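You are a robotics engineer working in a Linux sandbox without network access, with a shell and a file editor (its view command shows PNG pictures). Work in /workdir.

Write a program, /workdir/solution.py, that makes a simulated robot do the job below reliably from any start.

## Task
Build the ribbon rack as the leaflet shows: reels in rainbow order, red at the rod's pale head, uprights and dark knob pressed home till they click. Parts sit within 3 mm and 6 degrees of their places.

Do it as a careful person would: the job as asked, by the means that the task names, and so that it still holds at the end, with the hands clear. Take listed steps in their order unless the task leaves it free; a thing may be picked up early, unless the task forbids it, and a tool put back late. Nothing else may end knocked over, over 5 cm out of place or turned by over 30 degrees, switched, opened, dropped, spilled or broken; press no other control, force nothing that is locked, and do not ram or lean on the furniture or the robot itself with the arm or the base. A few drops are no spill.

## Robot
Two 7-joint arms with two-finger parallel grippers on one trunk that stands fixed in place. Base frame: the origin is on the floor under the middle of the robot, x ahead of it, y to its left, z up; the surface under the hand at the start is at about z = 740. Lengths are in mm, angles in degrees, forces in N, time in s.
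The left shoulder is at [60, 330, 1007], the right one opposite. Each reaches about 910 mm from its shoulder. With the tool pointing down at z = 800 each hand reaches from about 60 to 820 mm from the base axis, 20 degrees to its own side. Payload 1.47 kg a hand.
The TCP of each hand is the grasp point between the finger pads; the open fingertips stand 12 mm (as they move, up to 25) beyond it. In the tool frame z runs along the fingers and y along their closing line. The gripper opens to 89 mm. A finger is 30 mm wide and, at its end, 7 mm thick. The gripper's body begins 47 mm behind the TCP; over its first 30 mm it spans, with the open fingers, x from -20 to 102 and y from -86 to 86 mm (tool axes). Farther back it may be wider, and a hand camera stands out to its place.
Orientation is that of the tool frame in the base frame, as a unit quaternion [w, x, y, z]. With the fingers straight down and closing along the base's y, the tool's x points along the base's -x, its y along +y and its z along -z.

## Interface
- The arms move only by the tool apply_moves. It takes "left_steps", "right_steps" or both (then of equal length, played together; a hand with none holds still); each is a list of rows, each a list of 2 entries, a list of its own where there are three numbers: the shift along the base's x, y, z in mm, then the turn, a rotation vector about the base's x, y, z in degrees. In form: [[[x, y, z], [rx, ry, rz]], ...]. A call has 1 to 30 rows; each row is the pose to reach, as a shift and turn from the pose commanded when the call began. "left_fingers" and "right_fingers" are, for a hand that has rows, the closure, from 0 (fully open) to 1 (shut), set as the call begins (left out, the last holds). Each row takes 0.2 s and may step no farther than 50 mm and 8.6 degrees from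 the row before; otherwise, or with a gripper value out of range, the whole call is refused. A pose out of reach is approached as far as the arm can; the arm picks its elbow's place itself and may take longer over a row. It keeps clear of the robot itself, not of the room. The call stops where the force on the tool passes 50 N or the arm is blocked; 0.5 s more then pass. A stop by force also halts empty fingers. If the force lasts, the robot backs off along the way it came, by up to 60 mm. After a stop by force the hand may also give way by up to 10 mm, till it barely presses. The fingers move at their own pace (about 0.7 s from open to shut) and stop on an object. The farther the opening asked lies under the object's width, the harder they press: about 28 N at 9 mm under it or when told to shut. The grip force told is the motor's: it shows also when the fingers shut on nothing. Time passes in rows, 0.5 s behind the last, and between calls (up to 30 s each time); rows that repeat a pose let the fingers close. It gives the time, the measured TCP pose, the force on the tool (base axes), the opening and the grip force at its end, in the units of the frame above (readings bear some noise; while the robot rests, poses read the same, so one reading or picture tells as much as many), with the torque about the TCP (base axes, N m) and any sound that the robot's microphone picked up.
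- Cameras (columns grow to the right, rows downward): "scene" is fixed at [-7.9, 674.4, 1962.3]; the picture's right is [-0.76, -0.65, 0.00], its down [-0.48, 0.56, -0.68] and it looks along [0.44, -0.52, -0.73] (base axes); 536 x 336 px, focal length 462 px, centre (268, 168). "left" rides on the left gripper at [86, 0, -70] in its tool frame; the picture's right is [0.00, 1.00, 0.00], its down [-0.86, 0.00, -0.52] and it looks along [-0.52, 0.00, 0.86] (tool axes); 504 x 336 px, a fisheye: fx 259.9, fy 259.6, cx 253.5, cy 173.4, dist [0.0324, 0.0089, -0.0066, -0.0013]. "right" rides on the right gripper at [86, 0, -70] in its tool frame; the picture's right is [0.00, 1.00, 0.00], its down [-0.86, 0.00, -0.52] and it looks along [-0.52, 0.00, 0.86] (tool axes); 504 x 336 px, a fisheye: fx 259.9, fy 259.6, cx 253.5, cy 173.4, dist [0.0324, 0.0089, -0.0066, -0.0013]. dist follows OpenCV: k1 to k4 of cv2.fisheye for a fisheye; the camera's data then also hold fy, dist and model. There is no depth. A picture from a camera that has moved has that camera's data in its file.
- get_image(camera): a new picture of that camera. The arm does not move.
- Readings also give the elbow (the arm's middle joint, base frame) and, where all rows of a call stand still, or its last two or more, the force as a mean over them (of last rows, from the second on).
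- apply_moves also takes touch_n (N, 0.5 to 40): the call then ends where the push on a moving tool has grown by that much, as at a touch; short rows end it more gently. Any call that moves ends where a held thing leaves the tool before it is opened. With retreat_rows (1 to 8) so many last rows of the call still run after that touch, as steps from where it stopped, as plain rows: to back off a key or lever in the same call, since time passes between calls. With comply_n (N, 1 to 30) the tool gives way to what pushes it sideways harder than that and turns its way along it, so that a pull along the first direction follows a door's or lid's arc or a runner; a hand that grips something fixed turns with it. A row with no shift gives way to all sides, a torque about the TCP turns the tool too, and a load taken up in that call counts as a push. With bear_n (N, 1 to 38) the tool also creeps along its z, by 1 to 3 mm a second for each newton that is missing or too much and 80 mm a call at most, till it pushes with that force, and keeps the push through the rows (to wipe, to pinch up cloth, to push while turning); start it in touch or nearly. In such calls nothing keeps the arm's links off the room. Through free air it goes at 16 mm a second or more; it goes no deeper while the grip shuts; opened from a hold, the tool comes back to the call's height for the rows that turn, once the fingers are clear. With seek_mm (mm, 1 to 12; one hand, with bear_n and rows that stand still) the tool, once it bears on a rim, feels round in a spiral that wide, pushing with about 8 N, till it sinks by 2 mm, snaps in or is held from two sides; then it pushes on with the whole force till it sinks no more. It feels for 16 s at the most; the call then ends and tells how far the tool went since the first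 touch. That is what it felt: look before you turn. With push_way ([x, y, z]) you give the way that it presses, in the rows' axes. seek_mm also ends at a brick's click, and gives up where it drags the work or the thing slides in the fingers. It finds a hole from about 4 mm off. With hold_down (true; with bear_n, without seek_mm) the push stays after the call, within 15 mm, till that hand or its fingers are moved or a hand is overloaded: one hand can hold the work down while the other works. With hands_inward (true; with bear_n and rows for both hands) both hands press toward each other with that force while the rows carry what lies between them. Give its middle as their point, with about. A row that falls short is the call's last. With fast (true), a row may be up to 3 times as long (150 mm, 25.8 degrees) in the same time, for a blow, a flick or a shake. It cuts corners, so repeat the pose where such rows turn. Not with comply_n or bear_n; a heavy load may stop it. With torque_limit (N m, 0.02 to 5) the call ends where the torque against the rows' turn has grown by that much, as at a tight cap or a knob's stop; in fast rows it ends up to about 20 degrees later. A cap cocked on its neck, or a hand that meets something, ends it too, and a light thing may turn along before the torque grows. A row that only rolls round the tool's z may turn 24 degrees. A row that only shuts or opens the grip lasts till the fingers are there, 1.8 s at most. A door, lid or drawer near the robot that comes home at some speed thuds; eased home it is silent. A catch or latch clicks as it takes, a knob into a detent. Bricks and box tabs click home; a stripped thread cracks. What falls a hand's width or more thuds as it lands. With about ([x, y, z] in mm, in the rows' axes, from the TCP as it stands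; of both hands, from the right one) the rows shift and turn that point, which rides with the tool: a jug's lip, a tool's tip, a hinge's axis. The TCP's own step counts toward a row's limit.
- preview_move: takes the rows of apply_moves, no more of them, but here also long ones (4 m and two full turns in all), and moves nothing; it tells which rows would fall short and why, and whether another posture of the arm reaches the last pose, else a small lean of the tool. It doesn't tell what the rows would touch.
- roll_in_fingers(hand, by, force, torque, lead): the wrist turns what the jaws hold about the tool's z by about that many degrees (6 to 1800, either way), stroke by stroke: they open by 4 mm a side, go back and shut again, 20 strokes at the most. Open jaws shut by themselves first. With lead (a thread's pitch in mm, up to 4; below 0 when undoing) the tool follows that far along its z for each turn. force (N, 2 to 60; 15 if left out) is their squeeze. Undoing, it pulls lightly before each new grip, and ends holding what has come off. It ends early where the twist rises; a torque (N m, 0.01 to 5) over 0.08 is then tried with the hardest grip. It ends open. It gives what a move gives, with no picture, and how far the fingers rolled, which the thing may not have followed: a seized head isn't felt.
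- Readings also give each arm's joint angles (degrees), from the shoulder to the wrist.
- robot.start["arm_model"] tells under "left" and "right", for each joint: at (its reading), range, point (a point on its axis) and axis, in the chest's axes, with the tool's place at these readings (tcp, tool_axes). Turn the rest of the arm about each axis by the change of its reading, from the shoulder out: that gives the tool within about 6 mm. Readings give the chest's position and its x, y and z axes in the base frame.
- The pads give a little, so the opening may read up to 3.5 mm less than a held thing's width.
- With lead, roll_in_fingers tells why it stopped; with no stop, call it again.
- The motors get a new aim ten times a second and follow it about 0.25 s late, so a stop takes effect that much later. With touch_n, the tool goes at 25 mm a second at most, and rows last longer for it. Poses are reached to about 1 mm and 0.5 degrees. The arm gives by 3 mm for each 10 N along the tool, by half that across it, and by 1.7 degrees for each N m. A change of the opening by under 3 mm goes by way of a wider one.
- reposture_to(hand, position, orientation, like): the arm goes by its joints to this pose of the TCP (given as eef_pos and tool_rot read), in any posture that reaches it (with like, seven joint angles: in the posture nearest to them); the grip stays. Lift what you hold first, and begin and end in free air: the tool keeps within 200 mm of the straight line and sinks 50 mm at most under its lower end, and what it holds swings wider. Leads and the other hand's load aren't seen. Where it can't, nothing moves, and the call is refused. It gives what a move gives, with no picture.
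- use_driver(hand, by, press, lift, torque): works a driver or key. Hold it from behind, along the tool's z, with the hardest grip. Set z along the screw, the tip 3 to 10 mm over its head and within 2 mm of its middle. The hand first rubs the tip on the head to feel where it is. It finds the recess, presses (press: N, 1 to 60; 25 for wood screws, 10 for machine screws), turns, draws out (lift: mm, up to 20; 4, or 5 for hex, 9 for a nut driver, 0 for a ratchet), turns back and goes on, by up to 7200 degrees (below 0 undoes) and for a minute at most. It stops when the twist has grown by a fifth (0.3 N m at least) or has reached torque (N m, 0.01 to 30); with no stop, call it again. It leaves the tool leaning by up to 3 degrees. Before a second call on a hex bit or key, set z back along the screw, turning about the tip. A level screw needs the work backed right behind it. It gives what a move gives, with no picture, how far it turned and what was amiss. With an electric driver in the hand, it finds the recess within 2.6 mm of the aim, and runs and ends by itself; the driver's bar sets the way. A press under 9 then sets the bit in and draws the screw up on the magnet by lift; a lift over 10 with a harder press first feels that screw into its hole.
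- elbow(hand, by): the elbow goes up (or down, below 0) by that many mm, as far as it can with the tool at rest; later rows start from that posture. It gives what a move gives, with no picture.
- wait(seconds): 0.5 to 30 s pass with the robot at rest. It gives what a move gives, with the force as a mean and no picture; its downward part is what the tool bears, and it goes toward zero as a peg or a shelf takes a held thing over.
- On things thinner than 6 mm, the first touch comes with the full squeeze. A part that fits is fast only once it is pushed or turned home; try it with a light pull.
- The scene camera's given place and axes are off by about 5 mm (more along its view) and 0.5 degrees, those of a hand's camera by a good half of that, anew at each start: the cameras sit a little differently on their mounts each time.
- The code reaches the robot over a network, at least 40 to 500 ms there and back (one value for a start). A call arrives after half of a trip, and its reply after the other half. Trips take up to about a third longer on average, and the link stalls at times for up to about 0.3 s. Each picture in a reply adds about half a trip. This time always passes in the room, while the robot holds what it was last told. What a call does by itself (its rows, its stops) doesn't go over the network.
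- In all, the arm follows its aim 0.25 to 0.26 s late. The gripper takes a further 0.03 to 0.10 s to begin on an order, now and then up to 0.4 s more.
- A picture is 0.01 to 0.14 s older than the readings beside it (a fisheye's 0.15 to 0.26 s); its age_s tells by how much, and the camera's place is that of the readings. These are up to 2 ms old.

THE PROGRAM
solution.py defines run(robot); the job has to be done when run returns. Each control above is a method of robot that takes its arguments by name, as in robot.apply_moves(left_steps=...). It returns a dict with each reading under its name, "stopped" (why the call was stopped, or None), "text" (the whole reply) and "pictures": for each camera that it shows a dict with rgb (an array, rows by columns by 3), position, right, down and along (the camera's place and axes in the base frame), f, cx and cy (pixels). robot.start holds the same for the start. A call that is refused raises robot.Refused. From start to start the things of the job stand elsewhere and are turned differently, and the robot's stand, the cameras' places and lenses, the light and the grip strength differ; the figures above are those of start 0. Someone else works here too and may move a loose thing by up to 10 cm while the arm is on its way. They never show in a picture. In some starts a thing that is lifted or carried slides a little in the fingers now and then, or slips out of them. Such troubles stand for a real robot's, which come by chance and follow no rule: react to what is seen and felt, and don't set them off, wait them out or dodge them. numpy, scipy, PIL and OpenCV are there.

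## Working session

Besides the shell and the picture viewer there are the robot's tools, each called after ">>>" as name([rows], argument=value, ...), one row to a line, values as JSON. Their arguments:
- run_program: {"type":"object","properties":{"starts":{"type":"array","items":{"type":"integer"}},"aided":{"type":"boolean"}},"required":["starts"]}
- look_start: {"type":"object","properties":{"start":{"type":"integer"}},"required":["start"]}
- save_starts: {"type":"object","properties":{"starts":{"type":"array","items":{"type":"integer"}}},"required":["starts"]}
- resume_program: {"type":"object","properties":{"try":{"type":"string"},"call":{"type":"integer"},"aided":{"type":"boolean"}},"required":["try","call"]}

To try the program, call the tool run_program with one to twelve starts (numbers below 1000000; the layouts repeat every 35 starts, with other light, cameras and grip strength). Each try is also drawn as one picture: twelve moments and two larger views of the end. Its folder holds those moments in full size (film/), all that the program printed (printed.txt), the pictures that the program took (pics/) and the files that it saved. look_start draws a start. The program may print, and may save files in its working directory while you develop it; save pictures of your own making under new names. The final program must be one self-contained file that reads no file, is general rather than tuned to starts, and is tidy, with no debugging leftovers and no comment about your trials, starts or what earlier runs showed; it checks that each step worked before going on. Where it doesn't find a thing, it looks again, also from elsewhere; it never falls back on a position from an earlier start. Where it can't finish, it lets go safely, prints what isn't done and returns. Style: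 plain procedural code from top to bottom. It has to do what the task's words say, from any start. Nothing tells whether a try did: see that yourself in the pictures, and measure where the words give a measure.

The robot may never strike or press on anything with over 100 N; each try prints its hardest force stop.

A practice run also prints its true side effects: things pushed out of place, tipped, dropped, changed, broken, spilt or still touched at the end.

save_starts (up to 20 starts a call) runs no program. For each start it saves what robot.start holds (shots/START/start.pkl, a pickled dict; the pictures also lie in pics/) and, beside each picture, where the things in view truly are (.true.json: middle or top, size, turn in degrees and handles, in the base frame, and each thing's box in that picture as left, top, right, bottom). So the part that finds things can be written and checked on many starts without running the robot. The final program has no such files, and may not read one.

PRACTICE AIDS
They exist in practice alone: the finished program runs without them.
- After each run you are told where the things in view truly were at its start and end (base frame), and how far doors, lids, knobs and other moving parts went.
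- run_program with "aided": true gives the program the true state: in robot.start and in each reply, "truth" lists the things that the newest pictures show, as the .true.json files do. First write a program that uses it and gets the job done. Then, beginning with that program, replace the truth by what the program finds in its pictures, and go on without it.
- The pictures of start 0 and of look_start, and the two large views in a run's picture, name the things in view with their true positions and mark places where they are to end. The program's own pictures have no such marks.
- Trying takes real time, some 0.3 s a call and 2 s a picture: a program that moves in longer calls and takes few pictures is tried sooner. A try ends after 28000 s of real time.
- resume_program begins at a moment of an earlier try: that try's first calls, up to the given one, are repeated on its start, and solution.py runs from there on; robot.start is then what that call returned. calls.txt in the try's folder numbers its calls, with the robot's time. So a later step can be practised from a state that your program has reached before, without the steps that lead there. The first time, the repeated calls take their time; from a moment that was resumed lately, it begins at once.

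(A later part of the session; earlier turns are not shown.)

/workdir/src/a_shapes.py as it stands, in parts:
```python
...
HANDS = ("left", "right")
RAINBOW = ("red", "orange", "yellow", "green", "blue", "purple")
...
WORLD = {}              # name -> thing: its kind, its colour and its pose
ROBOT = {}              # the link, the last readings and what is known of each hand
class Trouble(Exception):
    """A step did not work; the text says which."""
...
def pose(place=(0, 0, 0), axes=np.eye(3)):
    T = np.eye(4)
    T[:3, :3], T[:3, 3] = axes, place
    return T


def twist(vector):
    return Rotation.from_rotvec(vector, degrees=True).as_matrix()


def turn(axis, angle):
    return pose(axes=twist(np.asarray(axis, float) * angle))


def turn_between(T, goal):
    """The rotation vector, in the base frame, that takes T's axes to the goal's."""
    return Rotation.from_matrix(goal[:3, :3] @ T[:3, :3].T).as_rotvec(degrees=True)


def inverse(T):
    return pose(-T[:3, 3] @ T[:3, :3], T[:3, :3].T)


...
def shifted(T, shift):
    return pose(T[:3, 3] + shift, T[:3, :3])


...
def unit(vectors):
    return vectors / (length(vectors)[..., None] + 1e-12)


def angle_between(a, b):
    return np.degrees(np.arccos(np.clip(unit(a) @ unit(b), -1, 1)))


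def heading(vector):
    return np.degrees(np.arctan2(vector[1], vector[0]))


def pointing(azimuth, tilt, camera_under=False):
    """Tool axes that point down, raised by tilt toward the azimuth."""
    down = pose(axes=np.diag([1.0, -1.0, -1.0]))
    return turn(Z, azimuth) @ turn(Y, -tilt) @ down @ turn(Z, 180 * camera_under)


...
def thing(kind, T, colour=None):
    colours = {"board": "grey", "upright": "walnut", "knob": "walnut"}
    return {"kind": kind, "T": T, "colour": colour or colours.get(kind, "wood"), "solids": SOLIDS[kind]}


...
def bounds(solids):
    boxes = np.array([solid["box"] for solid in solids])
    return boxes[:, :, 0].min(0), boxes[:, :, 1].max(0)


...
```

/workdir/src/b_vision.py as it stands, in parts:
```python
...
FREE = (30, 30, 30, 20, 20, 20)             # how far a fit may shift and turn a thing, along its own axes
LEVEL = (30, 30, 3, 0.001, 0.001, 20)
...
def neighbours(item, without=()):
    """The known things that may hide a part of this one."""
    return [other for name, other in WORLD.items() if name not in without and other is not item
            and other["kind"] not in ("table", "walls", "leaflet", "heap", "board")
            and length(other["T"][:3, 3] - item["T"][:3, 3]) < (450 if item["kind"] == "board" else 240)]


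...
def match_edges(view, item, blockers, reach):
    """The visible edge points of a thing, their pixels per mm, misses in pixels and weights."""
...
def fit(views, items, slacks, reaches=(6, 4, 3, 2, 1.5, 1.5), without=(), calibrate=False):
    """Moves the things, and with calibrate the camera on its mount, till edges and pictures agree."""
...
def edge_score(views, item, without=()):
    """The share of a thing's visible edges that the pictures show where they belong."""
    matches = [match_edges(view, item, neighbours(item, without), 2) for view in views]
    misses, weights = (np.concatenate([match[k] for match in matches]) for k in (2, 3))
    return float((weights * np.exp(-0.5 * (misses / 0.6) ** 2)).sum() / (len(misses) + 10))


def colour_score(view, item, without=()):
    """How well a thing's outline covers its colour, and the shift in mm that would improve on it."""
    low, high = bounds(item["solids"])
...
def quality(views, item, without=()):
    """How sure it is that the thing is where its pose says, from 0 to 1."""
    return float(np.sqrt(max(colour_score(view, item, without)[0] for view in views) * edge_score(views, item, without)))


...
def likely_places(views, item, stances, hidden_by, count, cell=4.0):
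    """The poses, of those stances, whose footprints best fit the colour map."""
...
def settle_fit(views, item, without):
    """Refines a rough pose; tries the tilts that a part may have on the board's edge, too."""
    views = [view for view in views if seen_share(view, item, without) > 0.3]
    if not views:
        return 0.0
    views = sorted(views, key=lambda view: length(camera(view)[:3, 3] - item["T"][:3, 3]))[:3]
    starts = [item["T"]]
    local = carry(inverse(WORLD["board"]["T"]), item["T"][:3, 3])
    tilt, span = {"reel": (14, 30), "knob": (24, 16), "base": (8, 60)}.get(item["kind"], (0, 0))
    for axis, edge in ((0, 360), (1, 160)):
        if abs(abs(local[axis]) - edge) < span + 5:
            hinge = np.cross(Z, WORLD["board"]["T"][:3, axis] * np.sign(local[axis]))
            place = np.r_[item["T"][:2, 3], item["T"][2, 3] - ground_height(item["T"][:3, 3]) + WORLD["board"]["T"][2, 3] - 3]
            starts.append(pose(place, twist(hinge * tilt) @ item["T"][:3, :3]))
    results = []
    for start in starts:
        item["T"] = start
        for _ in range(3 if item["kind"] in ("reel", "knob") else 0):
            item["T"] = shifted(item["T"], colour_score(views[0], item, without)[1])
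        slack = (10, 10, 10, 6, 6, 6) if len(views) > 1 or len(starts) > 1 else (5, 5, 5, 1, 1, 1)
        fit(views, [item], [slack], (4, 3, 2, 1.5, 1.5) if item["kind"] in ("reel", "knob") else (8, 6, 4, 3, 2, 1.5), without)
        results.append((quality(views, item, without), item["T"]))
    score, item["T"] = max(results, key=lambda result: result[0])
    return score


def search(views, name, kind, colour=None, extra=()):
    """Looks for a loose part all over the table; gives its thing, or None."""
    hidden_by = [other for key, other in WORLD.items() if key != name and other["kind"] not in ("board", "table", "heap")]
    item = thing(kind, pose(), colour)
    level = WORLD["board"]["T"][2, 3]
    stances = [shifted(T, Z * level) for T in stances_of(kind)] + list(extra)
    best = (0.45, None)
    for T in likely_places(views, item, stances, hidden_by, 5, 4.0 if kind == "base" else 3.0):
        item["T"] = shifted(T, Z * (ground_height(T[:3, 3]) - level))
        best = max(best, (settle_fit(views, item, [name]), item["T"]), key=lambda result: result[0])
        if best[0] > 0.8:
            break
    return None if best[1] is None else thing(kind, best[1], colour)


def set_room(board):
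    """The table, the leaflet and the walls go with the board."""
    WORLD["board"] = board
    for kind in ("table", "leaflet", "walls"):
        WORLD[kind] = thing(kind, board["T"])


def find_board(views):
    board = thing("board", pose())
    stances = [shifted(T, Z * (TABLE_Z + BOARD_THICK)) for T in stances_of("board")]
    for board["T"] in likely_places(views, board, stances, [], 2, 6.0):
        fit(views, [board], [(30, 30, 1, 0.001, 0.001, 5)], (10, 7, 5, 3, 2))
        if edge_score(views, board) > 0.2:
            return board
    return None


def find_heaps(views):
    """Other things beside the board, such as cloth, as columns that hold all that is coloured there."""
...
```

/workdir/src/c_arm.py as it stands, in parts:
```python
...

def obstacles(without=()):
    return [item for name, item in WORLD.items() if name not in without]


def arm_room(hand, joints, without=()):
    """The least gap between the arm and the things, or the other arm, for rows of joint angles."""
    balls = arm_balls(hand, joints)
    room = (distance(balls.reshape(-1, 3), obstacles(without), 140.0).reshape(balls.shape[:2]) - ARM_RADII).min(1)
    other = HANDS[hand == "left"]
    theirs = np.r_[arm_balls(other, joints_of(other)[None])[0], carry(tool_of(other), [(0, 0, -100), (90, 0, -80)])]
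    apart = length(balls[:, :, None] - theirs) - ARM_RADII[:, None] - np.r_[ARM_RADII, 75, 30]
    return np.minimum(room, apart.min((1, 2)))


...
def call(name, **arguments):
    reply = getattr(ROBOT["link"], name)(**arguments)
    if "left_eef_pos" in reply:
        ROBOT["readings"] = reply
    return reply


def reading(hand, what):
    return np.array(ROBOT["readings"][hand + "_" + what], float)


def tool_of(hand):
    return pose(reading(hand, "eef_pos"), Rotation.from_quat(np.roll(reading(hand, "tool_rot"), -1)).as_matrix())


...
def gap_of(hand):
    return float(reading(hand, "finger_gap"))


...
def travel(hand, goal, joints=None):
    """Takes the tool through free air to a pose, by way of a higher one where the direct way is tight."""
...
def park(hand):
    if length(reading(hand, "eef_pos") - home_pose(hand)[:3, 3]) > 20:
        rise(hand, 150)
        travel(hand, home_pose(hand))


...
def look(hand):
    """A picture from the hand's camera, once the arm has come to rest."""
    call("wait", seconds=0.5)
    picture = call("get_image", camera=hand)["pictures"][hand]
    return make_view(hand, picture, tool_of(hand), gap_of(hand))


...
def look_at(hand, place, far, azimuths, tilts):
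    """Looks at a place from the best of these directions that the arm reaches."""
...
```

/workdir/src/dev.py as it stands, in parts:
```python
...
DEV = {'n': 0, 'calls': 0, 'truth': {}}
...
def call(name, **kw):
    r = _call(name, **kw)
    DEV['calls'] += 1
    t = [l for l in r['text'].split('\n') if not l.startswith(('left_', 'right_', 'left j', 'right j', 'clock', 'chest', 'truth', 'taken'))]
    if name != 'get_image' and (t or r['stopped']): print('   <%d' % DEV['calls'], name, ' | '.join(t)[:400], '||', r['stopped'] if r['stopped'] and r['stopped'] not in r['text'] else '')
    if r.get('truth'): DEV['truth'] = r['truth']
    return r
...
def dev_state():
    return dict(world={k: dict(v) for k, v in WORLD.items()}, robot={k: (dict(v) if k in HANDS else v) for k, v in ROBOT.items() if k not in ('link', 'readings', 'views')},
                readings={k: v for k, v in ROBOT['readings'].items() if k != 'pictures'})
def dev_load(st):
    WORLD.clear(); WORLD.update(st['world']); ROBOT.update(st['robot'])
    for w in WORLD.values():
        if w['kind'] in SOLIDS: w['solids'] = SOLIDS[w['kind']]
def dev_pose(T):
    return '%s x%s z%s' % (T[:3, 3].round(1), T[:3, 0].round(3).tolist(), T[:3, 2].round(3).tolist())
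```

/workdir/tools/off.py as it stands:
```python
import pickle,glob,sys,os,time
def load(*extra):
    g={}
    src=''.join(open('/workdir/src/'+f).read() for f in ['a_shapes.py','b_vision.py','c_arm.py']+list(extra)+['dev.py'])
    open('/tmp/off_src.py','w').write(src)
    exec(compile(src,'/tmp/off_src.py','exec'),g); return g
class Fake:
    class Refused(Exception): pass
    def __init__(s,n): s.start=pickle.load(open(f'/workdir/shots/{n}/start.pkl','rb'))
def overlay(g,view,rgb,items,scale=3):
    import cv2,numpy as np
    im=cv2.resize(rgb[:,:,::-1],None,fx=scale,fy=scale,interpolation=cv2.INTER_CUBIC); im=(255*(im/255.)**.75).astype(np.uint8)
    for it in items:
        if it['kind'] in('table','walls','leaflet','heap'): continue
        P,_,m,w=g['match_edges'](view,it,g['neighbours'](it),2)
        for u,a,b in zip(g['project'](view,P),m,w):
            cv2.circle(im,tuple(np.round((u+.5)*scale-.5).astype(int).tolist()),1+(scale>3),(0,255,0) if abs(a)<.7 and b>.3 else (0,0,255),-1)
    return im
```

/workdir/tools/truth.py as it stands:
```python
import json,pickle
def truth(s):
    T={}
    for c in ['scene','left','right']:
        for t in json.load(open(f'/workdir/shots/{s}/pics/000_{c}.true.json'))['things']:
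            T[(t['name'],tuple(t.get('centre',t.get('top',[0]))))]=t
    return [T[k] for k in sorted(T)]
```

View /workdir/v/a.png

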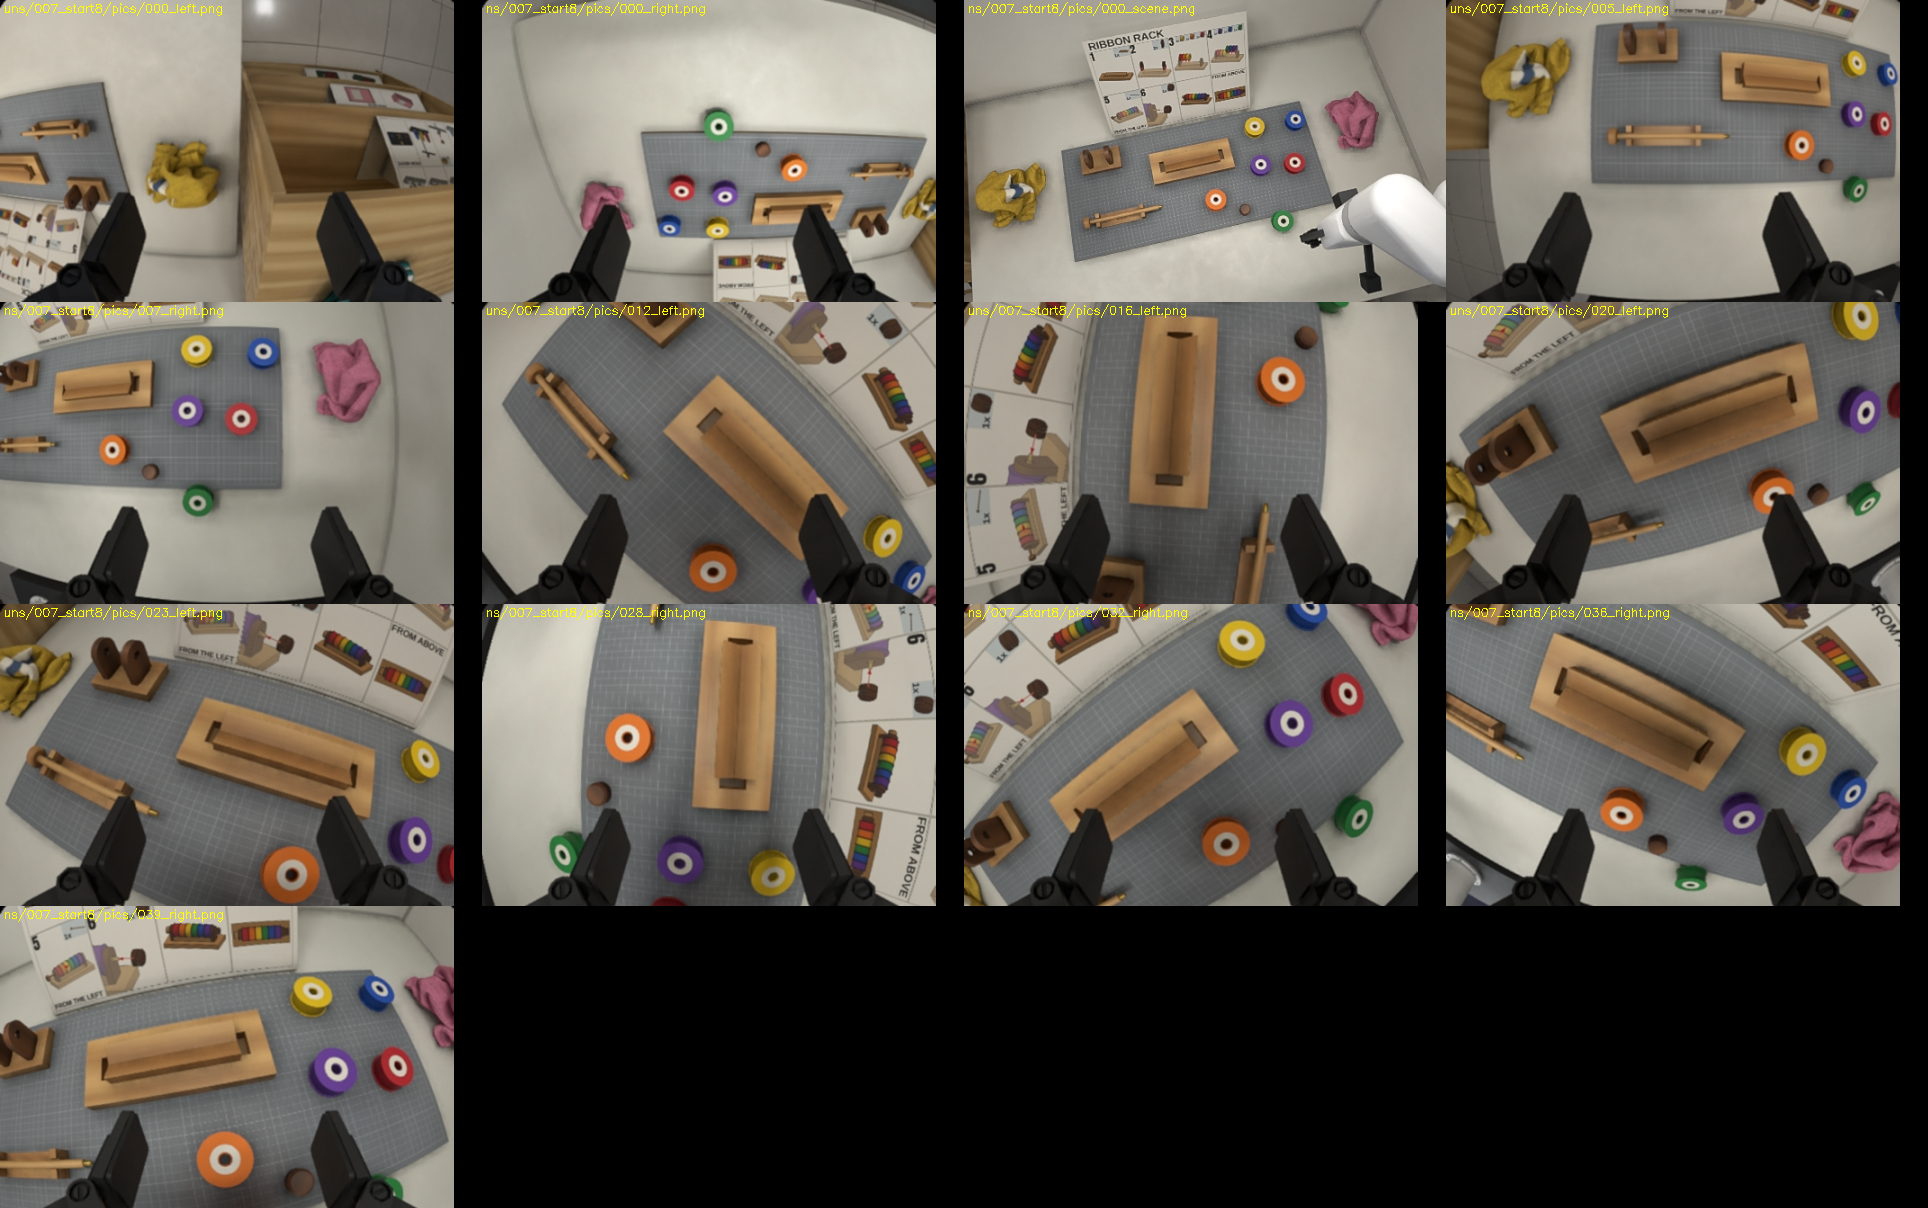

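```bash
cd /workdir && cat >> tools/off.py <<'EOF'
def run_views(g,d):
    """views of a run, with the state of the first"""
    out=[]
    for f in sorted(glob.glob(d+'/v*.pkl')):
        p=pickle.load(open(f,'rb'))
        if not out:
            g['dev_load'](p['state']); g['ROBOT']['link']=None; g['ROBOT']['readings']=p['state']['readings']
        v=g['make_view'](p['hand'],p['picture'],p['tool'],p['gap']); v['rgb']=p['picture']['rgb']; v['id']=f[-7:-4]; v['p']=p
        out.append(v)
    return out
def one_view(g,f,state=True):
    p=pickle.load(open(f,'rb'))
    if state:
        g['dev_load'](p['state']); g['ROBOT']['link']=None; g['ROBOT']['readings']=p['state']['readings']
    v=g['make_view'](p['hand'],p['picture'],p['tool'],p['gap']); v['rgb']=p['picture']['rgb']; v['id']=f[-7:-4]; v['p']=p
    return v
EOF
cat > /tmp/t1.py <<'EOF'
import sys; sys.path.insert(0,'/workdir/tools')
from off import *
g=load(); globals().update({k:v for k,v in g.items() if not k.startswith('__')})
import cv2
for d in sys.argv[1:]:
    V=run_views(g,d)
    t=time.time()
    set_room(find_board(V[:2]))
    WORLD['base']=search(V[:2],'base','base')
    print(d,dev_pose(WORLD['base']['T']),time.time()-t)
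    for h in HANDS:
        vs=[v for v in V if v['hand']==h]
        t=time.time()
        fit(vs,[WORLD['base']],[(20,20,20,10,10,10)],(9,7,5,4,3,2,1.5,1.5),calibrate=True)
        M=ROBOT[h]['mount']
        print(h,M[:3,3],turn_between(pose(),M),dev_pose(WORLD['base']['T']),[round(edge_score([v],WORLD['base']),2) for v in vs],time.time()-t)
    fit(V,[WORLD['board']],[(10,10,5,.001,.001,3)],(5,3,2,1.5))
    print('board',dev_pose(WORLD['board']['T']))
    for c in RAINBOW:
        t=time.time(); it=search(V,c,'reel',c)
        if it: WORLD[c]=it; print(c,dev_pose(it['T']),round(time.time()-t,1))
    it=search(V,'knob','knob'); print('knob',it and dev_pose(it['T']))
    for h in HANDS:
        vs=[v for v in V if v['hand']==h]
        items=[WORLD['base']]+[WORLD[c] for c in RAINBOW if c in WORLD]
        fit(vs,items,[(5,5,5,3,3,3)]*len(items),(2,1.5,1.5),calibrate=True)
        M=ROBOT[h]['mount']
        print(h,M[:3,3],turn_between(pose(),M),dev_pose(WORLD['base']['T']),[round(edge_score([v],WORLD['base']),2) for v in vs])
    ims=[overlay(g,v,v['rgb'],WORLD.values(),2) for v in V[2:]]
    cv2.imwrite('/workdir/v/a.png',np.vstack([np.hstack(ims[i:i+2]) for i in (0,2,4)]))
EOF
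python3 /tmp/t1.py runs/007_start9 runs/007_start0 runs/007_start8
```

```text
runs/007_start9 [444.4 244.6 743.4] x[0.022, 1.0, -0.0] z[-0.117, 0.003, 0.993] 1.7036194801330566
left [-0.12 -1.67  3.76] [ 0.03 -0.1  -0.15] [448.2 247.  746.7] x[0.021, 1.0, 0.003] z[-0.149, -0.0, 0.989] [0.77, 0.84, 0.86, 0.78, 0.83] 0.18270492553710938
right [-0.23 -1.1  -3.81] [-0.11 -0.04  0.36] [448.6 246.8 746.7] x[0.024, 1.0, 0.004] z[-0.144, -0.001, 0.99] [0.73, 0.86, 0.88, 0.84, 0.75] 0.22022175788879395
board [623.5  51.7 748.7] x[-0.005, 1.0, -0.0] z[-0.0, 0.0, 1.0]
red [ 610.5 -270.1  762.1] x[0.006, -0.019, -1.0] z[1.0, 0.0, 0.006] 3.5
orange [566.2  24.6 761.3] x[0.003, -0.009, -1.0] z[1.0, 0.0, 0.003] 3.8
yellow [ 728.2 -110.5  761.6] x[0.004, 0.001, -1.0] z[1.0, -0.0, 0.004] 4.1
green [ 525.2 -201.3  762.2] x[-0.001, -0.012, -1.0] z[1.0, -0.0, -0.001] 4.4
blue [ 769.2 -291.9  760.4] x[0.011, -0.006, -1.0] z[1.0, -0.0, 0.011] 5.8
purple [ 629.3 -138.8  762.1] x[0.014, -0.002, -1.0] z[1.0, -0.0, 0.014] 6.3
knob [499.8 -53.  758.8] x[-0.005, 0.019, -1.0] z[1.0, -0.0, -0.005]
left [-0.19 -1.67  3.77] [ 0.03 -0.09 -0.1 ] [448.2 247.  746.7] x[0.021, 1.0, 0.003] z[-0.149, 0.0, 0.989] [0.77, 0.85, 0.86, 0.78, 0.83]
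right [-0.16 -1.1  -3.83] [-0.11 -0.06  0.39] [448.7 246.8 746.7] x[0.025, 1.0, 0.005] z[-0.144, -0.001, 0.99] [0.73, 0.86, 0.88, 0.84, 0.75]
runs/007_start0 [709.2 -46.8 750.5] x[0.002, 1.0, 0.01] z[0.016, -0.01, 1.0] 2.243114948272705
left [-1.63  2.25 -5.86] [-0.16 -0.15  0.01] [708.7 -48.2 749.4] x[0.01, 1.0, -0.0] z[-0.002, 0.001, 1.0] [0.76, 0.81, 0.8, 0.85, 0.86] 0.2143397331237793
right [-2.75 -2.7   1.18] [ 0.18  0.5  -0.21] [709.3 -47.1 748.8] x[0.007, 1.0, -0.003] z[-0.003, 0.003, 1.0] [0.75, 0.83, 0.84, 0.75, 0.81] 0.244248628616333
board [669.2 -47.8 748.8] x[0.008, 1.0, 0.0] z[-0.0, -0.0, 1.0]
red [ 669.8 -383.9  761.6] x[0.002, -0.001, -1.0] z[1.0, 0.0, 0.002] 4.1
orange [521.6 -63.  762.7] x[-0.0, 0.004, -1.0] z[1.0, 0.0, -0.0] 4.2
yellow [ 747.1 -210.7  761.9] x[0.003, -0.011, -1.0] z[1.0, 0.0, 0.003] 4.8
green [ 514.9 -260.6  760.8] x[0.003, -0.005, -1.0] z[1.0, -0.003, 0.003] 5.9
blue [ 749.8 -413.6  761.1] x[0.008, 0.284, -0.959] z[1.0, -0.014, 0.005] 6.7
purple [ 669.7 -256.3  761.4] x[-0.0, -0.01, -1.0] z[1.0, -0.0, -0.0] 5.9
knob [ 616.4 -157.6  758.1] x[-0.01, -0.021, -1.0] z[1.0, -0.0, -0.01]
left [-1.67  2.15 -5.84] [-0.17 -0.14  0.01] [708.8 -48.2 749.4] x[0.01, 1.0, -0.001] z[-0.002, 0.001, 1.0] [0.76, 0.82, 0.81, 0.85, 0.86]
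right [-2.71 -2.77  1.44] [ 0.17  0.49 -0.21] [709.3 -47.1 748.7] x[0.007, 1.0, -0.003] z[-0.002, 0.003, 1.0] [0.75, 0.83, 0.83, 0.75, 0.81]
runs/007_start8 [666.7  46.2 753.1] x[0.057, 0.998, -0.013] z[-0.058, 0.016, 0.998] 1.7359693050384521
left [-0.91  2.56  6.72] [-0.22 -0.08  0.01] [664.   49.7 749.6] x[-0.001, 1.0, -0.001] z[0.0, 0.001, 1.0] [0.75, 0.8, 0.81, 0.78, 0.86] 0.16903424263000488
right [-0.21 -3.35  1.58] [-0.06 -0.07 -0.08] [663.2  48.8 748.5] x[-0.002, 1.0, -0.001] z[-0.001, 0.001, 1.0] [0.76, 0.83, 0.82, 0.75, 0.85] 0.1974172592163086
board [627.3  49.7 754.6] x[-0.004, 1.0, 0.0] z[-0.0, -0.0, 1.0]
red [ 592.6 -232.3  761.8] x[0.007, -0.008, -1.0] z[1.0, -0.0, 0.007] 3.1
orange [538.2   8.8 761.5] x[0.007, 0.012, -1.0] z[1.0, -0.0, 0.007] 3.6
yellow [ 723.5 -151.3  761.5] x[0.003, -0.008, -1.0] z[1.0, 0.0, 0.003] 4.2
green [ 443.5 -154.5  757.4] x[0.199, 0.003, -0.98] z[0.98, -0.0, 0.199] 5.4
blue [ 718.8 -273.2  761.6] x[0.003, -0.0, -1.0] z[1.0, -0.0, 0.003] 6.1
purple [ 607.4 -137.4  761.4] x[0.001, -0.007, -1.0] z[1.0, 0.0, 0.001] 7.0
knob [495.9 -63.8 757.5] x[0.004, -0.005, -1.0] z[1.0, 0.0, 0.004]
left [-1.03  2.64  6.82] [-0.2  -0.06  0.09] [663.9  49.6 749.6] x[0.0, 1.0, -0.001] z[0.0, 0.001, 1.0] [0.74, 0.8, 0.81, 0.77, 0.85]
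right [-0.22 -3.42  1.58] [-0.08 -0.06 -0.09] [663.2  48.8 748.5] x[-0.002, 1.0, -0.001] z[-0.001, 0.001, 1.0] [0.76, 0.83, 0.82, 0.75, 0.85]
```

```bash
cd /workdir && python3 - <<'EOF'
import sys; sys.path.insert(0,'tools')
from truth import truth
for s in range(35):
    T=truth(s); o=[]
    for t in T:
        n=t['name']
        if any(k in n for k in('base','upright','rod','board')) and 'centre' in t:
            o.append('%s%s y%d t%d'%(n.split()[-1][:4],[int(x) for x in t['centre']],t.get('yaw',0),t.get('tilt',0)))
    print(s,' '.join(x for x in o if x.startswith(('base','hold','crad','rod['))))
EOF
cat > /tmp/t2.py <<'EOF'
import sys; sys.path.insert(0,'/workdir/tools')
from off import *
g=load(); globals().update({k:v for k,v in g.items() if not k.startswith('__')})
import cv2
for d in sys.argv[1:]:
    V=run_views(g,d)
    set_room(find_board(V[:2]))
    WORLD['base']=search(V[:2],'base','base')
    for h in HANDS:
        vs=[v for v in V if v['hand']==h]
        fit(vs,[WORLD['base']],[(20,20,20,10,10,10)],(9,7,5,4,3,2,1.5,1.5),calibrate=True)
    set_room(find_board(V[:2])); print(dev_pose(WORLD['board']['T']))
    lev=WORLD['board']['T'][2,3]
    for name,kind,extra in (('u0','upright',[turn(Z,a)@pose((0,0,lev+58)) for a in range(0,180,15)]),('u1','upright',[turn(Z,a)@pose((0,0,lev+58)) for a in range(0,180,15)]),('holder','holder',[]),('rod','rod',[turn(Z,a)@pose((0,0,lev+25.5)) for a in range(0,360,4)]),('cradle','cradle',[])):
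        t=time.time(); it=search(V[:2],name,kind,None,extra)
        if it: WORLD[name]=it; print(name,dev_pose(it['T']),round(quality(V[:2],it),2),round(time.time()-t,1))
        else: print(name,None)
    find_heaps(V)
    for k,w in WORLD.items():
        if w['kind']=='heap': print(k,len(w['solids']),bounds(w['solids']))
    ims=[overlay(g,v,v['rgb'],WORLD.values(),2) for v in [V[0],V[1],V[4],V[5]]]
    cv2.imwrite('/workdir/v/a.png',np.vstack([np.hstack(ims[i:i+2]) for i in (0,2)]))
EOF
python3 /tmp/t2.py runs/007_start9 runs/007_start0 runs/007_start8
```

```text
0 base[710, -48, 769] y-91 t0 rod[601, 164, 774] y-1 t90
1 base[681, 93, 769] y-75 t0 rod[552, 261, 774] y0 t90
2 base[685, 76, 769] y-89 t0 rod[552, 261, 774] y0 t90 crad[553, 270, 762] y-90 t0 hold[723, 300, 758] y-90 t0
3 base[663, -50, 769] y-90 t0 rod[552, 161, 774] y0 t90 crad[553, 170, 762] y-90 t0
4 base[672, 29, 769] y75 t0 rod[552, 261, 774] y0 t90 crad[553, 270, 762] y-90 t0 hold[723, 300, 758] y-90 t0
5 base[659, 28, 769] y5 t0 rod[552, 311, 774] y0 t90 crad[553, 320, 762] y-90 t0
6 base[663, 50, 769] y-90 t0 rod[552, 261, 774] y0 t90 crad[553, 270, 762] y-90 t0 hold[723, 300, 758] y-90 t0
7 base[731, 65, 769] y-91 t0 rod[552, 261, 774] y0 t90 crad[553, 270, 762] y-90 t0 hold[723, 300, 758] y-90 t0
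8 base[663, 50, 769] y-90 t0 rod[552, 261, 774] y0 t90
9 base[445, 246, 766] y89 t8 rod[552, 261, 774] y0 t90 crad[553, 270, 762] y-90 t0 hold[723, 300, 758] y-90 t0
10 base[663, 50, 769] y-90 t0 rod[552, 261, 774] y0 t90 crad[553, 270, 762] y-90 t0 hold[723, 300, 758] y-90 t0
11 base[690, 78, 769] y92 t0 rod[552, 261, 774] y0 t90
12 base[663, 50, 769] y-90 t0 rod[552, 261, 774] y0 t90 crad[553, 270, 762] y-90 t0 hold[723, 300, 758] y-90 t0
13 base[671, 88, 769] y71 t0 rod[552, 261, 774] y0 t90 crad[553, 270, 762] y-90 t0 hold[723, 300, 758] y-90 t0
14 base[578, 73, 769] y169 t0 rod[552, 261, 774] y0 t90
15 base[663, 50, 769] y-90 t0 rod[552, 261, 774] y0 t90 crad[553, 270, 762] y-90 t0
16 base[707, 96, 769] y77 t0 rod[552, 311, 774] y0 t90 crad[553, 320, 762] y-90 t0
17 base[654, 2, 769] y180 t0 rod[552, 261, 774] y0 t90 crad[553, 270, 762] y-90 t0 hold[723, 300, 758] y-90 t0
18 base[688, 208, 769] y103 t0 rod[552, 361, 774] y0 t90 crad[553, 370, 762] y-90 t0
19 base[663, 50, 769] y-90 t0 rod[552, 261, 774] y0 t90 crad[553, 270, 762] y-90 t0 hold[723, 300, 758] y-90 t0
20 base[640, 95, 769] y91 t0 rod[552, 261, 774] y0 t90 crad[553, 270, 762] y-90 t0
21 base[663, 50, 769] y-90 t0 rod[552, 261, 774] y0 t90 crad[553, 270, 762] y-90 t0
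22 base[705, 33, 769] y-93 t0 rod[552, 261, 774] y0 t90 crad[553, 270, 762] y-90 t0 hold[723, 300, 758] y-90 t0
23 base[663, 50, 769] y-90 t0 rod[552, 261, 774] y0 t90
24 base[648, -2, 769] y-99 t0 rod[552, 211, 774] y0 t90 crad[553, 220, 762] y-90 t0
25 base[685, 108, 769] y80 t0 rod[552, 261, 774] y0 t90
26 base[663, 50, 769] y-90 t0 rod[552, 261, 774] y0 t90 crad[553, 270, 762] y-90 t0 hold[723, 300, 758] y-90 t0
27 base[663, 50, 769] y-90 t0 rod[552, 261, 774] y0 t90 crad[553, 270, 762] y-90 t0 hold[723, 300, 758] y-90 t0
28 base[669, 70, 769] y-111 t0 rod[552, 261, 774] y0 t90 crad[553, 270, 762] y-90 t0 hold[723, 300, 758] y-90 t0
29 base[678, 194, 769] y-112 t0 rod[552, 361, 774] y0 t90 crad[553, 370, 762] y-90 t0
30 base[681, 23, 769] y-103 t0 rod[552, 261, 774] y0 t90 crad[553, 270, 762] y-90 t0 hold[723, 300, 758] y-90 t0
31 base[717, 50, 769] y89 t0 rod[552, 261, 774] y0 t90 crad[553, 270, 762] y-90 t0 hold[723, 300, 758] y-90 t0
32 base[663, 50, 769] y-90 t0 rod[552, 261, 774] y0 t90 crad[553, 270, 762] y-90 t0
33 base[598, 84, 769] y-1 t0 rod[552, 261, 774] y0 t90 crad[553, 270, 762] y-90 t0 hold[723, 300, 758] y-90 t0
34 base[684, 159, 769] y81 t0 rod[552, 361, 774] y0 t90 crad[553, 370, 762] y-90 t0
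[623.4  51.6 748.6] x[-0.005, 1.0, 0.0] z[0.0, -0.0, 1.0]
u0 [720.2 273.5 817.7] x[-0.011, 1.0, 0.015] z[0.033, -0.015, 0.999] 0.62 2.7
u1 [464.1 309.8 799. ] x[0.98, 0.126, -0.155] z[0.156, 0.005, 0.988] 0.59 2.8
holder [723.6 302.7 747.9] x[-0.003, 1.0, 0.009] z[-0.034, -0.009, 0.999] 0.83 1.0
rod [445.2 158.5 768.4] x[-0.043, -0.999, 0.02] z[-0.001, 0.021, 1.0] 0.55 3.4
cradle [552.5 271.7 748.6] x[-0.002, 1.0, 0.008] z[0.008, -0.008, 1.0] 0.73 1.6
heap -1 25 (array([-585., -150.,  -10.]), array([-435.,   30.,  115.]))
heap 1 33 (array([ 405., -150.,  -10.]), array([615.,  30., 115.]))
[669.4 -47.7 748.1] x[0.008, 1.0, -0.0] z[-0.0, 0.0, 1.0]
u0 [770.2 173.3 806.7] x[0.033, 0.999, 0.001] z[-0.031, -0.0, 1.0] 0.64 2.4
u1 [770.8 229.6 805.5] x[-0.001, 1.0, 0.006] z[-0.04, -0.007, 0.999] 0.71 2.8
holder [777.8 201.6 754.6] x[0.004, 1.0, 0.013] z[-0.313, -0.011, 0.95] 0.64 1.3
rod None
cradle [601.4 172.7 749.1] x[0.005, 1.0, -0.006] z[-0.021, 0.007, 1.0] 0.74 1.1
heap -1 30 (array([-615., -150.,  -10.]), array([-375.,   30.,  115.]))
heap 1 28 (array([ 405., -330.,  -10.]), array([615.,  30., 115.]))
[623.7  49.2 748.5] x[-0.0, 1.0, -0.0] z[0.0, 0.0, 1.0]
u0 [719.9 270.9 817.4] x[-0.013, 1.0, 0.019] z[-0.01, -0.02, 1.0] 0.65 2.5
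u1 [689.3 289.1 788.6] x[0.941, -0.037, 0.337] z[-0.337, 0.008, 0.942] 0.52 2.2
holder [724.8 300.1 747.2] x[0.001, 1.0, 0.007] z[-0.011, -0.007, 1.0] 0.78 1.1
rod [623.5 149.8 769.5] x[0.023, 0.993, -0.119] z[0.007, 0.119, 0.993] 0.52 2.8
cradle [553.9 269.7 747.8] x[-0.002, 1.0, 0.009] z[-0.008, -0.009, 1.0] 0.74 1.1
heap -1 26 (array([-585., -150.,  -10.]), array([-435.,   30.,  115.]))
heap 1 29 (array([ 405., -300.,  -10.]), array([615.,  30., 115.]))
```

```bash
cd /workdir && python3 - <<'EOF'
import re
p='src/b_vision.py'; s=open(p).read()
s=s.replace('''    matches = [match_edges(view, item, neighbours(item, without), 2) for view in views]
    misses, weights = (np.concatenate([match[k] for match in matches]) for k in (2, 3))
    return float((weights * np.exp(-0.5 * (misses / 0.6) ** 2)).sum() / (len(misses) + 10))
''','''    matches = [match_edges(view, item, neighbours(item, without), 2) for view in views]
    rates, misses, weights = (np.concatenate([match[k] for match in matches]) for k in (1, 2, 3))
    telling = unit(rates @ item["T"][:3, :3]) ** 2
    good = weights * np.exp(-0.5 * (misses / 0.6) ** 2)
    overall = good.sum() / (len(misses) + 10)
    return float(((good @ telling + 3 * overall) / (telling.sum(0) + 3)).min() + overall) / 2
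''')
s=s.replace('''"""The share of a thing's visible edges that the pictures show where they belong."""''','''"""The share of a thing's visible edges, of every direction, that the pictures show where they belong."""''')
s=s.replace('''        slack = (10, 10, 10, 6, 6, 6) if len(views) > 1 or len(starts) > 1 else (5, 5, 5, 1, 1, 1)
''','''        slack = (10, 10, 10, 6, 6, 6) if len(views) > 1 or len(starts) > 1 else (5, 5, 5, 1, 1, 1)
        if item["kind"] in ("base", "holder", "cradle") and start is starts[0]:
            slack = LEVEL
''')
s=s.replace("fit(views, [board], [(30, 30, 1, 0.001, 0.001, 5)], (10, 7, 5, 3, 2))","fit(views, [board], [(30, 30, 0.001, 0.001, 0.001, 5)], (10, 7, 5, 3, 2))")
open(p,'w').write(s)

p='src/c_arm.py'; s=open(p).read()
s=s.replace('''        ROBOT["readings"] = reply
    return reply
''','''        ROBOT["readings"] = reply
        for hand in HANDS:
            if ROBOT[hand]["load"]:
                WORLD[ROBOT[hand]["load"]]["T"] = tool_of(hand) @ ROBOT[hand]["grip"]
    return reply
''')
open(p,'w').write(s)

p='src/dev.py'; s=open(p).read()
s=s.replace("print('   <%d' % DEV['calls'], name,","note('   <%d' % DEV['calls'], name,")
s+='''def note(*a):
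    with open('log.txt', 'a') as f: print('[%d]' % DEV['calls'], *a, file=f)
def dev_save(tag):
    note('== saved', tag)
    _pk.dump(dev_state(), open('state_%s.pkl' % tag, 'wb'))
def dev_force(hand):
    return 'F%s T%s gap %.1f' % (reading(hand, 'wrist_force'), reading(hand, 'ft_torque'), gap_of(hand))
def dev_rel(name, ref='base'):
    T = inverse(WORLD[ref]['T']) @ WORLD[name]['T']
    return '%s %s rot%s' % (name, T[:3, 3].round(2), turn_between(pose(), T).round(1))
def dev_resume(robot, blob):
    import base64, zlib
    st = _pk.loads(zlib.decompress(base64.b64decode(blob)))
    dev_load(st); ROBOT.update(link=robot, readings=robot.start if 'left_eef_pos' in robot.start else st['readings']); DEV['calls'] = st['calls']
'''
s=s.replace("return dict(world=","return dict(calls=DEV['calls'], world=")
open(p,'w').write(s)
EOF
cat > src/d_track.py <<'EOF'


# ---------------------------------------------------------------- keeping track of the things

def riders(name):
    return [key for key, item in WORLD.items() if item.get("on") == name]


def relocate(name, T):
    """Gives a thing a new pose; what sits on it goes along."""
    change = T @ inverse(WORLD[name]["T"])
    for key in [name] + riders(name):
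        WORLD[key]["T"] = change @ WORLD[key]["T"]


def levelled(item):
    """The pose of a thing; set exactly level if one of its axes is all but upright."""
    T = item["T"]
    axis = T[:3, np.abs(T[2, :3]).argmax()]
    axis = axis * np.sign(axis[2])
    if angle_between(axis, Z) > 3 or item["kind"] in ("rod", "upright"):
        return T
    return pose(T[:3, 3], twist(np.degrees(np.cross(axis, Z))) @ T[:3, :3])


def measure(views, name, slack, reaches=(6, 4, 3, 2, 1.5, 1.5)):
    """Refines the pose of a thing; tells whether the pictures show it there."""
    item = dict(WORLD[name])
    fit(views, [item], [slack], reaches, [name])
    score = quality(views, item, [name])
    note('measure', name, 'q %.2f' % score, 'by', item["T"][:3, 3] - WORLD[name]["T"][:3, 3], turn_between(WORLD[name]["T"], item["T"]))  #dev
    if score > 0.55:
        relocate(name, item["T"])
    return score > 0.55


def survey_views(hands, attempt=0):
    """Pictures of the whole table; later attempts look from other places."""
    ahead, aside, tilt = ((500, 230, 28), (560, 330, 22), (430, 150, 36))[attempt % 3]
    for hand in hands:
        travel(hand, shifted(pointing(0, tilt), (ahead, 20 + aside * (1 if hand == "left" else -1), 1080)))
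    return [look(hand) for hand in hands]


def calibrate(hand, first):
    """Finds how the hand's camera sits on its mount, from views of the base from all sides."""
    side = 1 if hand == "left" else -1
    park(other_hand(hand))
    place = WORLD["base"]["T"][:3, 3] + (-30, 60 * side, 20)
    radial = heading(place - (60, 330 * side, 0))
    views = [look_at(hand, place, 260, (radial + swing, radial + 0.8 * swing), tilts)
             for swing, tilts in ((-65 * side, (30, 40)), (0, (5, 15, 25)), (40 * side, (55, 45)), (65 * side, (30, 40)))]
    views = [first] + [view for view in views if view]
    fit(views, [WORLD["base"]], [FREE], (9, 7, 5, 4, 3, 2, 1.5, 1.5), calibrate=True)
    scores = [edge_score([view], WORLD["base"]) for view in views]
    note('calibrate', hand, ROBOT[hand]["mount"][:3, 3], turn_between(pose(), ROBOT[hand]["mount"]), np.array(scores), dev_pose(WORLD["base"]["T"]))  #dev
    if len(views) < 4 or min(scores) < 0.5:
        ROBOT[hand]["mount"] = pose()
        return None
    return views


def find_all(views):
    """Finds the parts that are not known yet; tells whether none is missing."""
    loose = [(name, name, None) for name in ("holder", "cradle")] + [(colour, "reel", colour) for colour in RAINBOW]
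    for name, kind, colour in loose + [("knob", "knob", None)]:
        item = None if name in WORLD else search(views, name, kind, colour)
        if item:
            WORLD[name] = dict(item, T=levelled(item))
    if "holder" in WORLD and "upright 1" not in WORLD:
        for name, x in (("upright 1", -28), ("upright 2", 28)):
            WORLD[name] = dict(thing("upright", WORLD["holder"]["T"] @ pose((x, 0, 58))), on="holder")
    if "cradle" in WORLD and "rod" not in WORLD:
        rods = [dict(thing("rod", WORLD["cradle"]["T"] @ turn(Z, angle) @ pose((80, 0, 25.5))), on="cradle") for angle in (0, 180)]
        WORLD["rod"] = max(rods, key=lambda rod: max(colour_score(view, rod)[0] for view in views))
    return all(name in WORLD for name in RAINBOW + ("holder", "cradle", "knob"))


def survey():
    """Calibrates both cameras and finds the board and all parts."""
    seen = {}
    for attempt in range(6):
        views = survey_views(HANDS, attempt)
        board = find_board(views)
        if board:
            set_room(board)
            base = search(views, "base", "base")
            if base:
                WORLD["base"] = base
                for hand, view in zip(HANDS, views):
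                    seen[hand] = seen.get(hand) or calibrate(hand, view)
                if all(seen.values()):
                    break
    else:
        raise Trouble("the board and the base were not found")
    set_room(find_board(views) or board)
    WORLD["base"]["T"] = levelled(WORLD["base"])
    for attempt in range(1, 5):
        if find_all(views + seen["left"][1:] + seen["right"][1:] if attempt == 1 else views):
            find_heaps(seen["left"] + seen["right"])
            for k, w in WORLD.items(): note(k, dev_pose(w["T"]))  #dev
            return
        views = survey_views(HANDS, attempt)
    raise Trouble("not all parts were found")
EOF
python3 - <<'EOF'
p='/workdir/src/c_arm.py'; s=open(p).read()
s=s.replace('''def obstacles(without=()):''','''def other_hand(hand):
    return HANDS[hand == "left"]


def obstacles(without=()):''')
s=s.replace('''other = HANDS[hand == "left"]''','''other = other_hand(hand)''')
open(p,'w').write(s)
p='/workdir/src/b_vision.py'; s=open(p).read()
s=s.replace('''    for T in likely_places(views, item, stances, hidden_by, 5, 4.0 if kind == "base" else 3.0):''','''    for T in likely_places(views[:2], item, stances, hidden_by, 5, 4.0 if kind == "base" else 3.0):''')
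open(p,'w').write(s)
EOF
cat > /tmp/t2.py <<'EOF'
import sys; sys.path.insert(0,'/workdir/tools')
from off import *
g=load('d_track.py'); globals().update({k:v for k,v in g.items() if not k.startswith('__')})
g['note']=print
import cv2
for d in sys.argv[1:]:
    V=run_views(g,d)
    set_room(find_board(V[:2]))
    WORLD['base']=search(V[:2],'base','base')
    for h in HANDS:
        vs=[v for v in V if v['hand']==h]
        fit(vs,[WORLD['base']],[FREE],(9,7,5,4,3,2,1.5,1.5),calibrate=True)
        print([round(edge_score([v],WORLD['base']),2) for v in vs])
    set_room(find_board(V[:2]))
    t=time.time(); print(find_all(V),time.time()-t)
    for k,w in WORLD.items():
        if w['kind'] not in ('table','walls','leaflet','board'): print(k,dev_pose(w['T']),round(quality(V,w),2))
    for k in ('upright 1','upright 2','rod'): measure(V[:1]+V[2:6],k,(3,3,3,2,2,2),(3,2,1.5))
    ims=[overlay(g,v,v['rgb'],WORLD.values(),2) for v in [V[0],V[1],V[4],V[5]]]
    cv2.imwrite('/workdir/v/a.png',np.vstack([np.hstack(ims[i:i+2]) for i in (0,2)]))
EOF
python3 /tmp/t2.py runs/007_start9 runs/007_start0 runs/007_start8
```

```text
[0.76, 0.86, 0.88, 0.78, 0.84]
[0.74, 0.87, 0.89, 0.84, 0.74]
True 21.356683254241943
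base [448.6 246.8 746.7] x[0.024, 1.0, 0.004] z[-0.144, -0.001, 0.99] 0.85
holder [724.1 302.6 748.4] x[-0.007, 1.0, -0.0] z[-0.0, -0.0, 1.0] 0.81
cradle [552.8 272.7 750.9] x[-0.006, 1.0, -0.0] z[-0.0, 0.0, 1.0] 0.59
red [ 610.5 -270.1  762.1] x[0.0, -0.0, -1.0] z[1.0, -0.0, 0.0] 0.86
orange [566.2  24.6 761.3] x[0.0, -0.0, -1.0] z[1.0, -0.0, 0.0] 0.88
yellow [ 728.2 -110.5  761.6] x[0.0, 0.0, -1.0] z[1.0, -0.0, 0.0] 0.87
green [ 525.2 -201.3  762.2] x[0.0, -0.0, -1.0] z[1.0, -0.0, 0.0] 0.88
blue [ 769.2 -292.   760.3] x[0.0, -0.0, -1.0] z[1.0, -0.0, 0.0] 0.86
purple [ 629.3 -138.8  762.1] x[0.0, -0.0, -1.0] z[1.0, -0.0, 0.0] 0.89
knob [499.8 -53.  758.8] x[-0.0, 0.0, -1.0] z[1.0, -0.0, -0.0] 0.76
upright 1 [724.3 274.6 806.4] x[-0.007, 1.0, -0.0] z[-0.0, -0.0, 1.0] 0.74
upright 2 [724.  330.6 806.4] x[-0.007, 1.0, -0.0] z[-0.0, -0.0, 1.0] 0.76
rod [552.3 352.7 776.4] x[-0.006, 1.0, -0.0] z[-0.0, 0.0, 1.0] 0.53
measure upright 1 q 0.76 by [-0.13 -0.08 -0.73] [-0.    0.11 -0.64]
measure upright 2 q 0.77 by [-0.76  0.04 -0.1 ] [0.35 0.55 1.05]
measure rod q 0.71 by [-0.55 -1.75 -1.58] [ 0.02  0.   -0.14]
[0.77, 0.82, 0.8, 0.86, 0.87]
[0.72, 0.83, 0.85, 0.73, 0.78]
True 14.303501605987549
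base [709.3 -47.1 748.8] x[0.007, 1.0, -0.003] z[-0.003, 0.003, 1.0] 0.8
holder [771.1 201.5 749. ] x[0.008, 1.0, -0.0] z[0.0, 0.0, 1.0] 0.87
cradle [600.8 173.1 749.5] x[0.011, 1.0, 0.0] z[0.0, -0.0, 1.0] 0.76
red [ 669.8 -383.9  761.5] x[0.0, -0.0, -1.0] z[1.0, -0.0, 0.0] 0.89
orange [521.7 -63.  762.6] x[0.0, 0.0, -1.0] z[1.0, -0.002, 0.0] 0.84
yellow [ 747.1 -210.7  761.9] x[0.0, -0.0, -1.0] z[1.0, 0.0, 0.0] 0.83
green [ 514.9 -260.5  760.9] x[-0.0, -0.0, -1.0] z[1.0, -0.0, -0.0] 0.84
blue [ 749.7 -413.5  761.1] x[0.005, 0.285, -0.959] z[1.0, -0.012, 0.002] 0.8
purple [ 669.7 -256.3  761.4] x[0.0, -0.0, -1.0] z[1.0, -0.0, 0.0] 0.83
knob [ 614.  -157.3  758.2] x[0.989, 0.016, 0.148] z[-0.148, 0.001, 0.989] 0.54
upright 1 [770.9 173.5 807. ] x[0.008, 1.0, -0.0] z[0.0, 0.0, 1.0] 0.79
upright 2 [771.4 229.5 807. ] x[0.008, 1.0, -0.0] z[0.0, 0.0, 1.0] 0.81
rod [601.7 253.1 775. ] x[0.011, 1.0, 0.0] z[0.0, -0.0, 1.0] 0.67
measure upright 1 q 0.79 by [-0.02 -0.04 -0.03] [-0.08 -0.53  0.24]
measure upright 2 q 0.82 by [ 0.06  0.06 -0.16] [-0.03 -0.68  0.46]
measure rod q 0.71 by [-1.33 -0.4  -1.41] [-0.29  0.    0.14]
[0.75, 0.81, 0.81, 0.75, 0.87]
[0.77, 0.83, 0.83, 0.72, 0.87]
True 12.597105026245117
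base [663.2  48.8 748.5] x[-0.002, 1.0, -0.001] z[-0.001, 0.001, 1.0] 0.76
holder [723.5 300.2 748.8] x[-0.003, 1.0, 0.0] z[0.0, -0.0, 1.0] 0.78
cradle [553.7 270.1 749.2] x[0.0, 1.0, 0.0] z[-0.0, -0.0, 1.0] 0.72
red [ 592.6 -232.3  761.8] x[0.0, -0.0, -1.0] z[1.0, -0.0, 0.0] 0.9
orange [538.2   8.8 761.5] x[0.0, 0.0, -1.0] z[1.0, 0.0, 0.0] 0.89
yellow [ 723.4 -151.3  761.5] x[0.0, -0.0, -1.0] z[1.0, 0.0, 0.0] 0.86
green [ 443.9 -154.4  757.4] x[0.202, 0.002, -0.979] z[0.979, 0.0, 0.202] 0.87
blue [ 718.8 -273.2  761.6] x[0.0, -0.0, -1.0] z[1.0, -0.0, 0.0] 0.9
purple [ 607.4 -137.5  761.4] x[0.0, -0.0, -1.0] z[1.0, 0.0, 0.0] 0.9
knob [495.9 -63.8 757.5] x[0.0, -0.0, -1.0] z[1.0, 0.0, 0.0] 0.78
upright 1 [723.6 272.2 806.8] x[-0.003, 1.0, 0.0] z[0.0, -0.0, 1.0] 0.75
upright 2 [723.4 328.2 806.8] x[-0.003, 1.0, 0.0] z[0.0, -0.0, 1.0] 0.75
rod [553.7 350.1 774.7] x[0.0, 1.0, 0.0] z[-0.0, -0.0, 1.0] 0.63
measure upright 1 q 0.80 by [ 0.1  -0.37  0.27] [-0.1  -0.49  0.48]
measure upright 2 q 0.80 by [ 0.04 -0.43 -0.01] [-0.18 -0.83  1.19]
measure rod q 0.68 by [-1.2  -0.66 -1.19] [-0.52 -0.    0.1 ]
```

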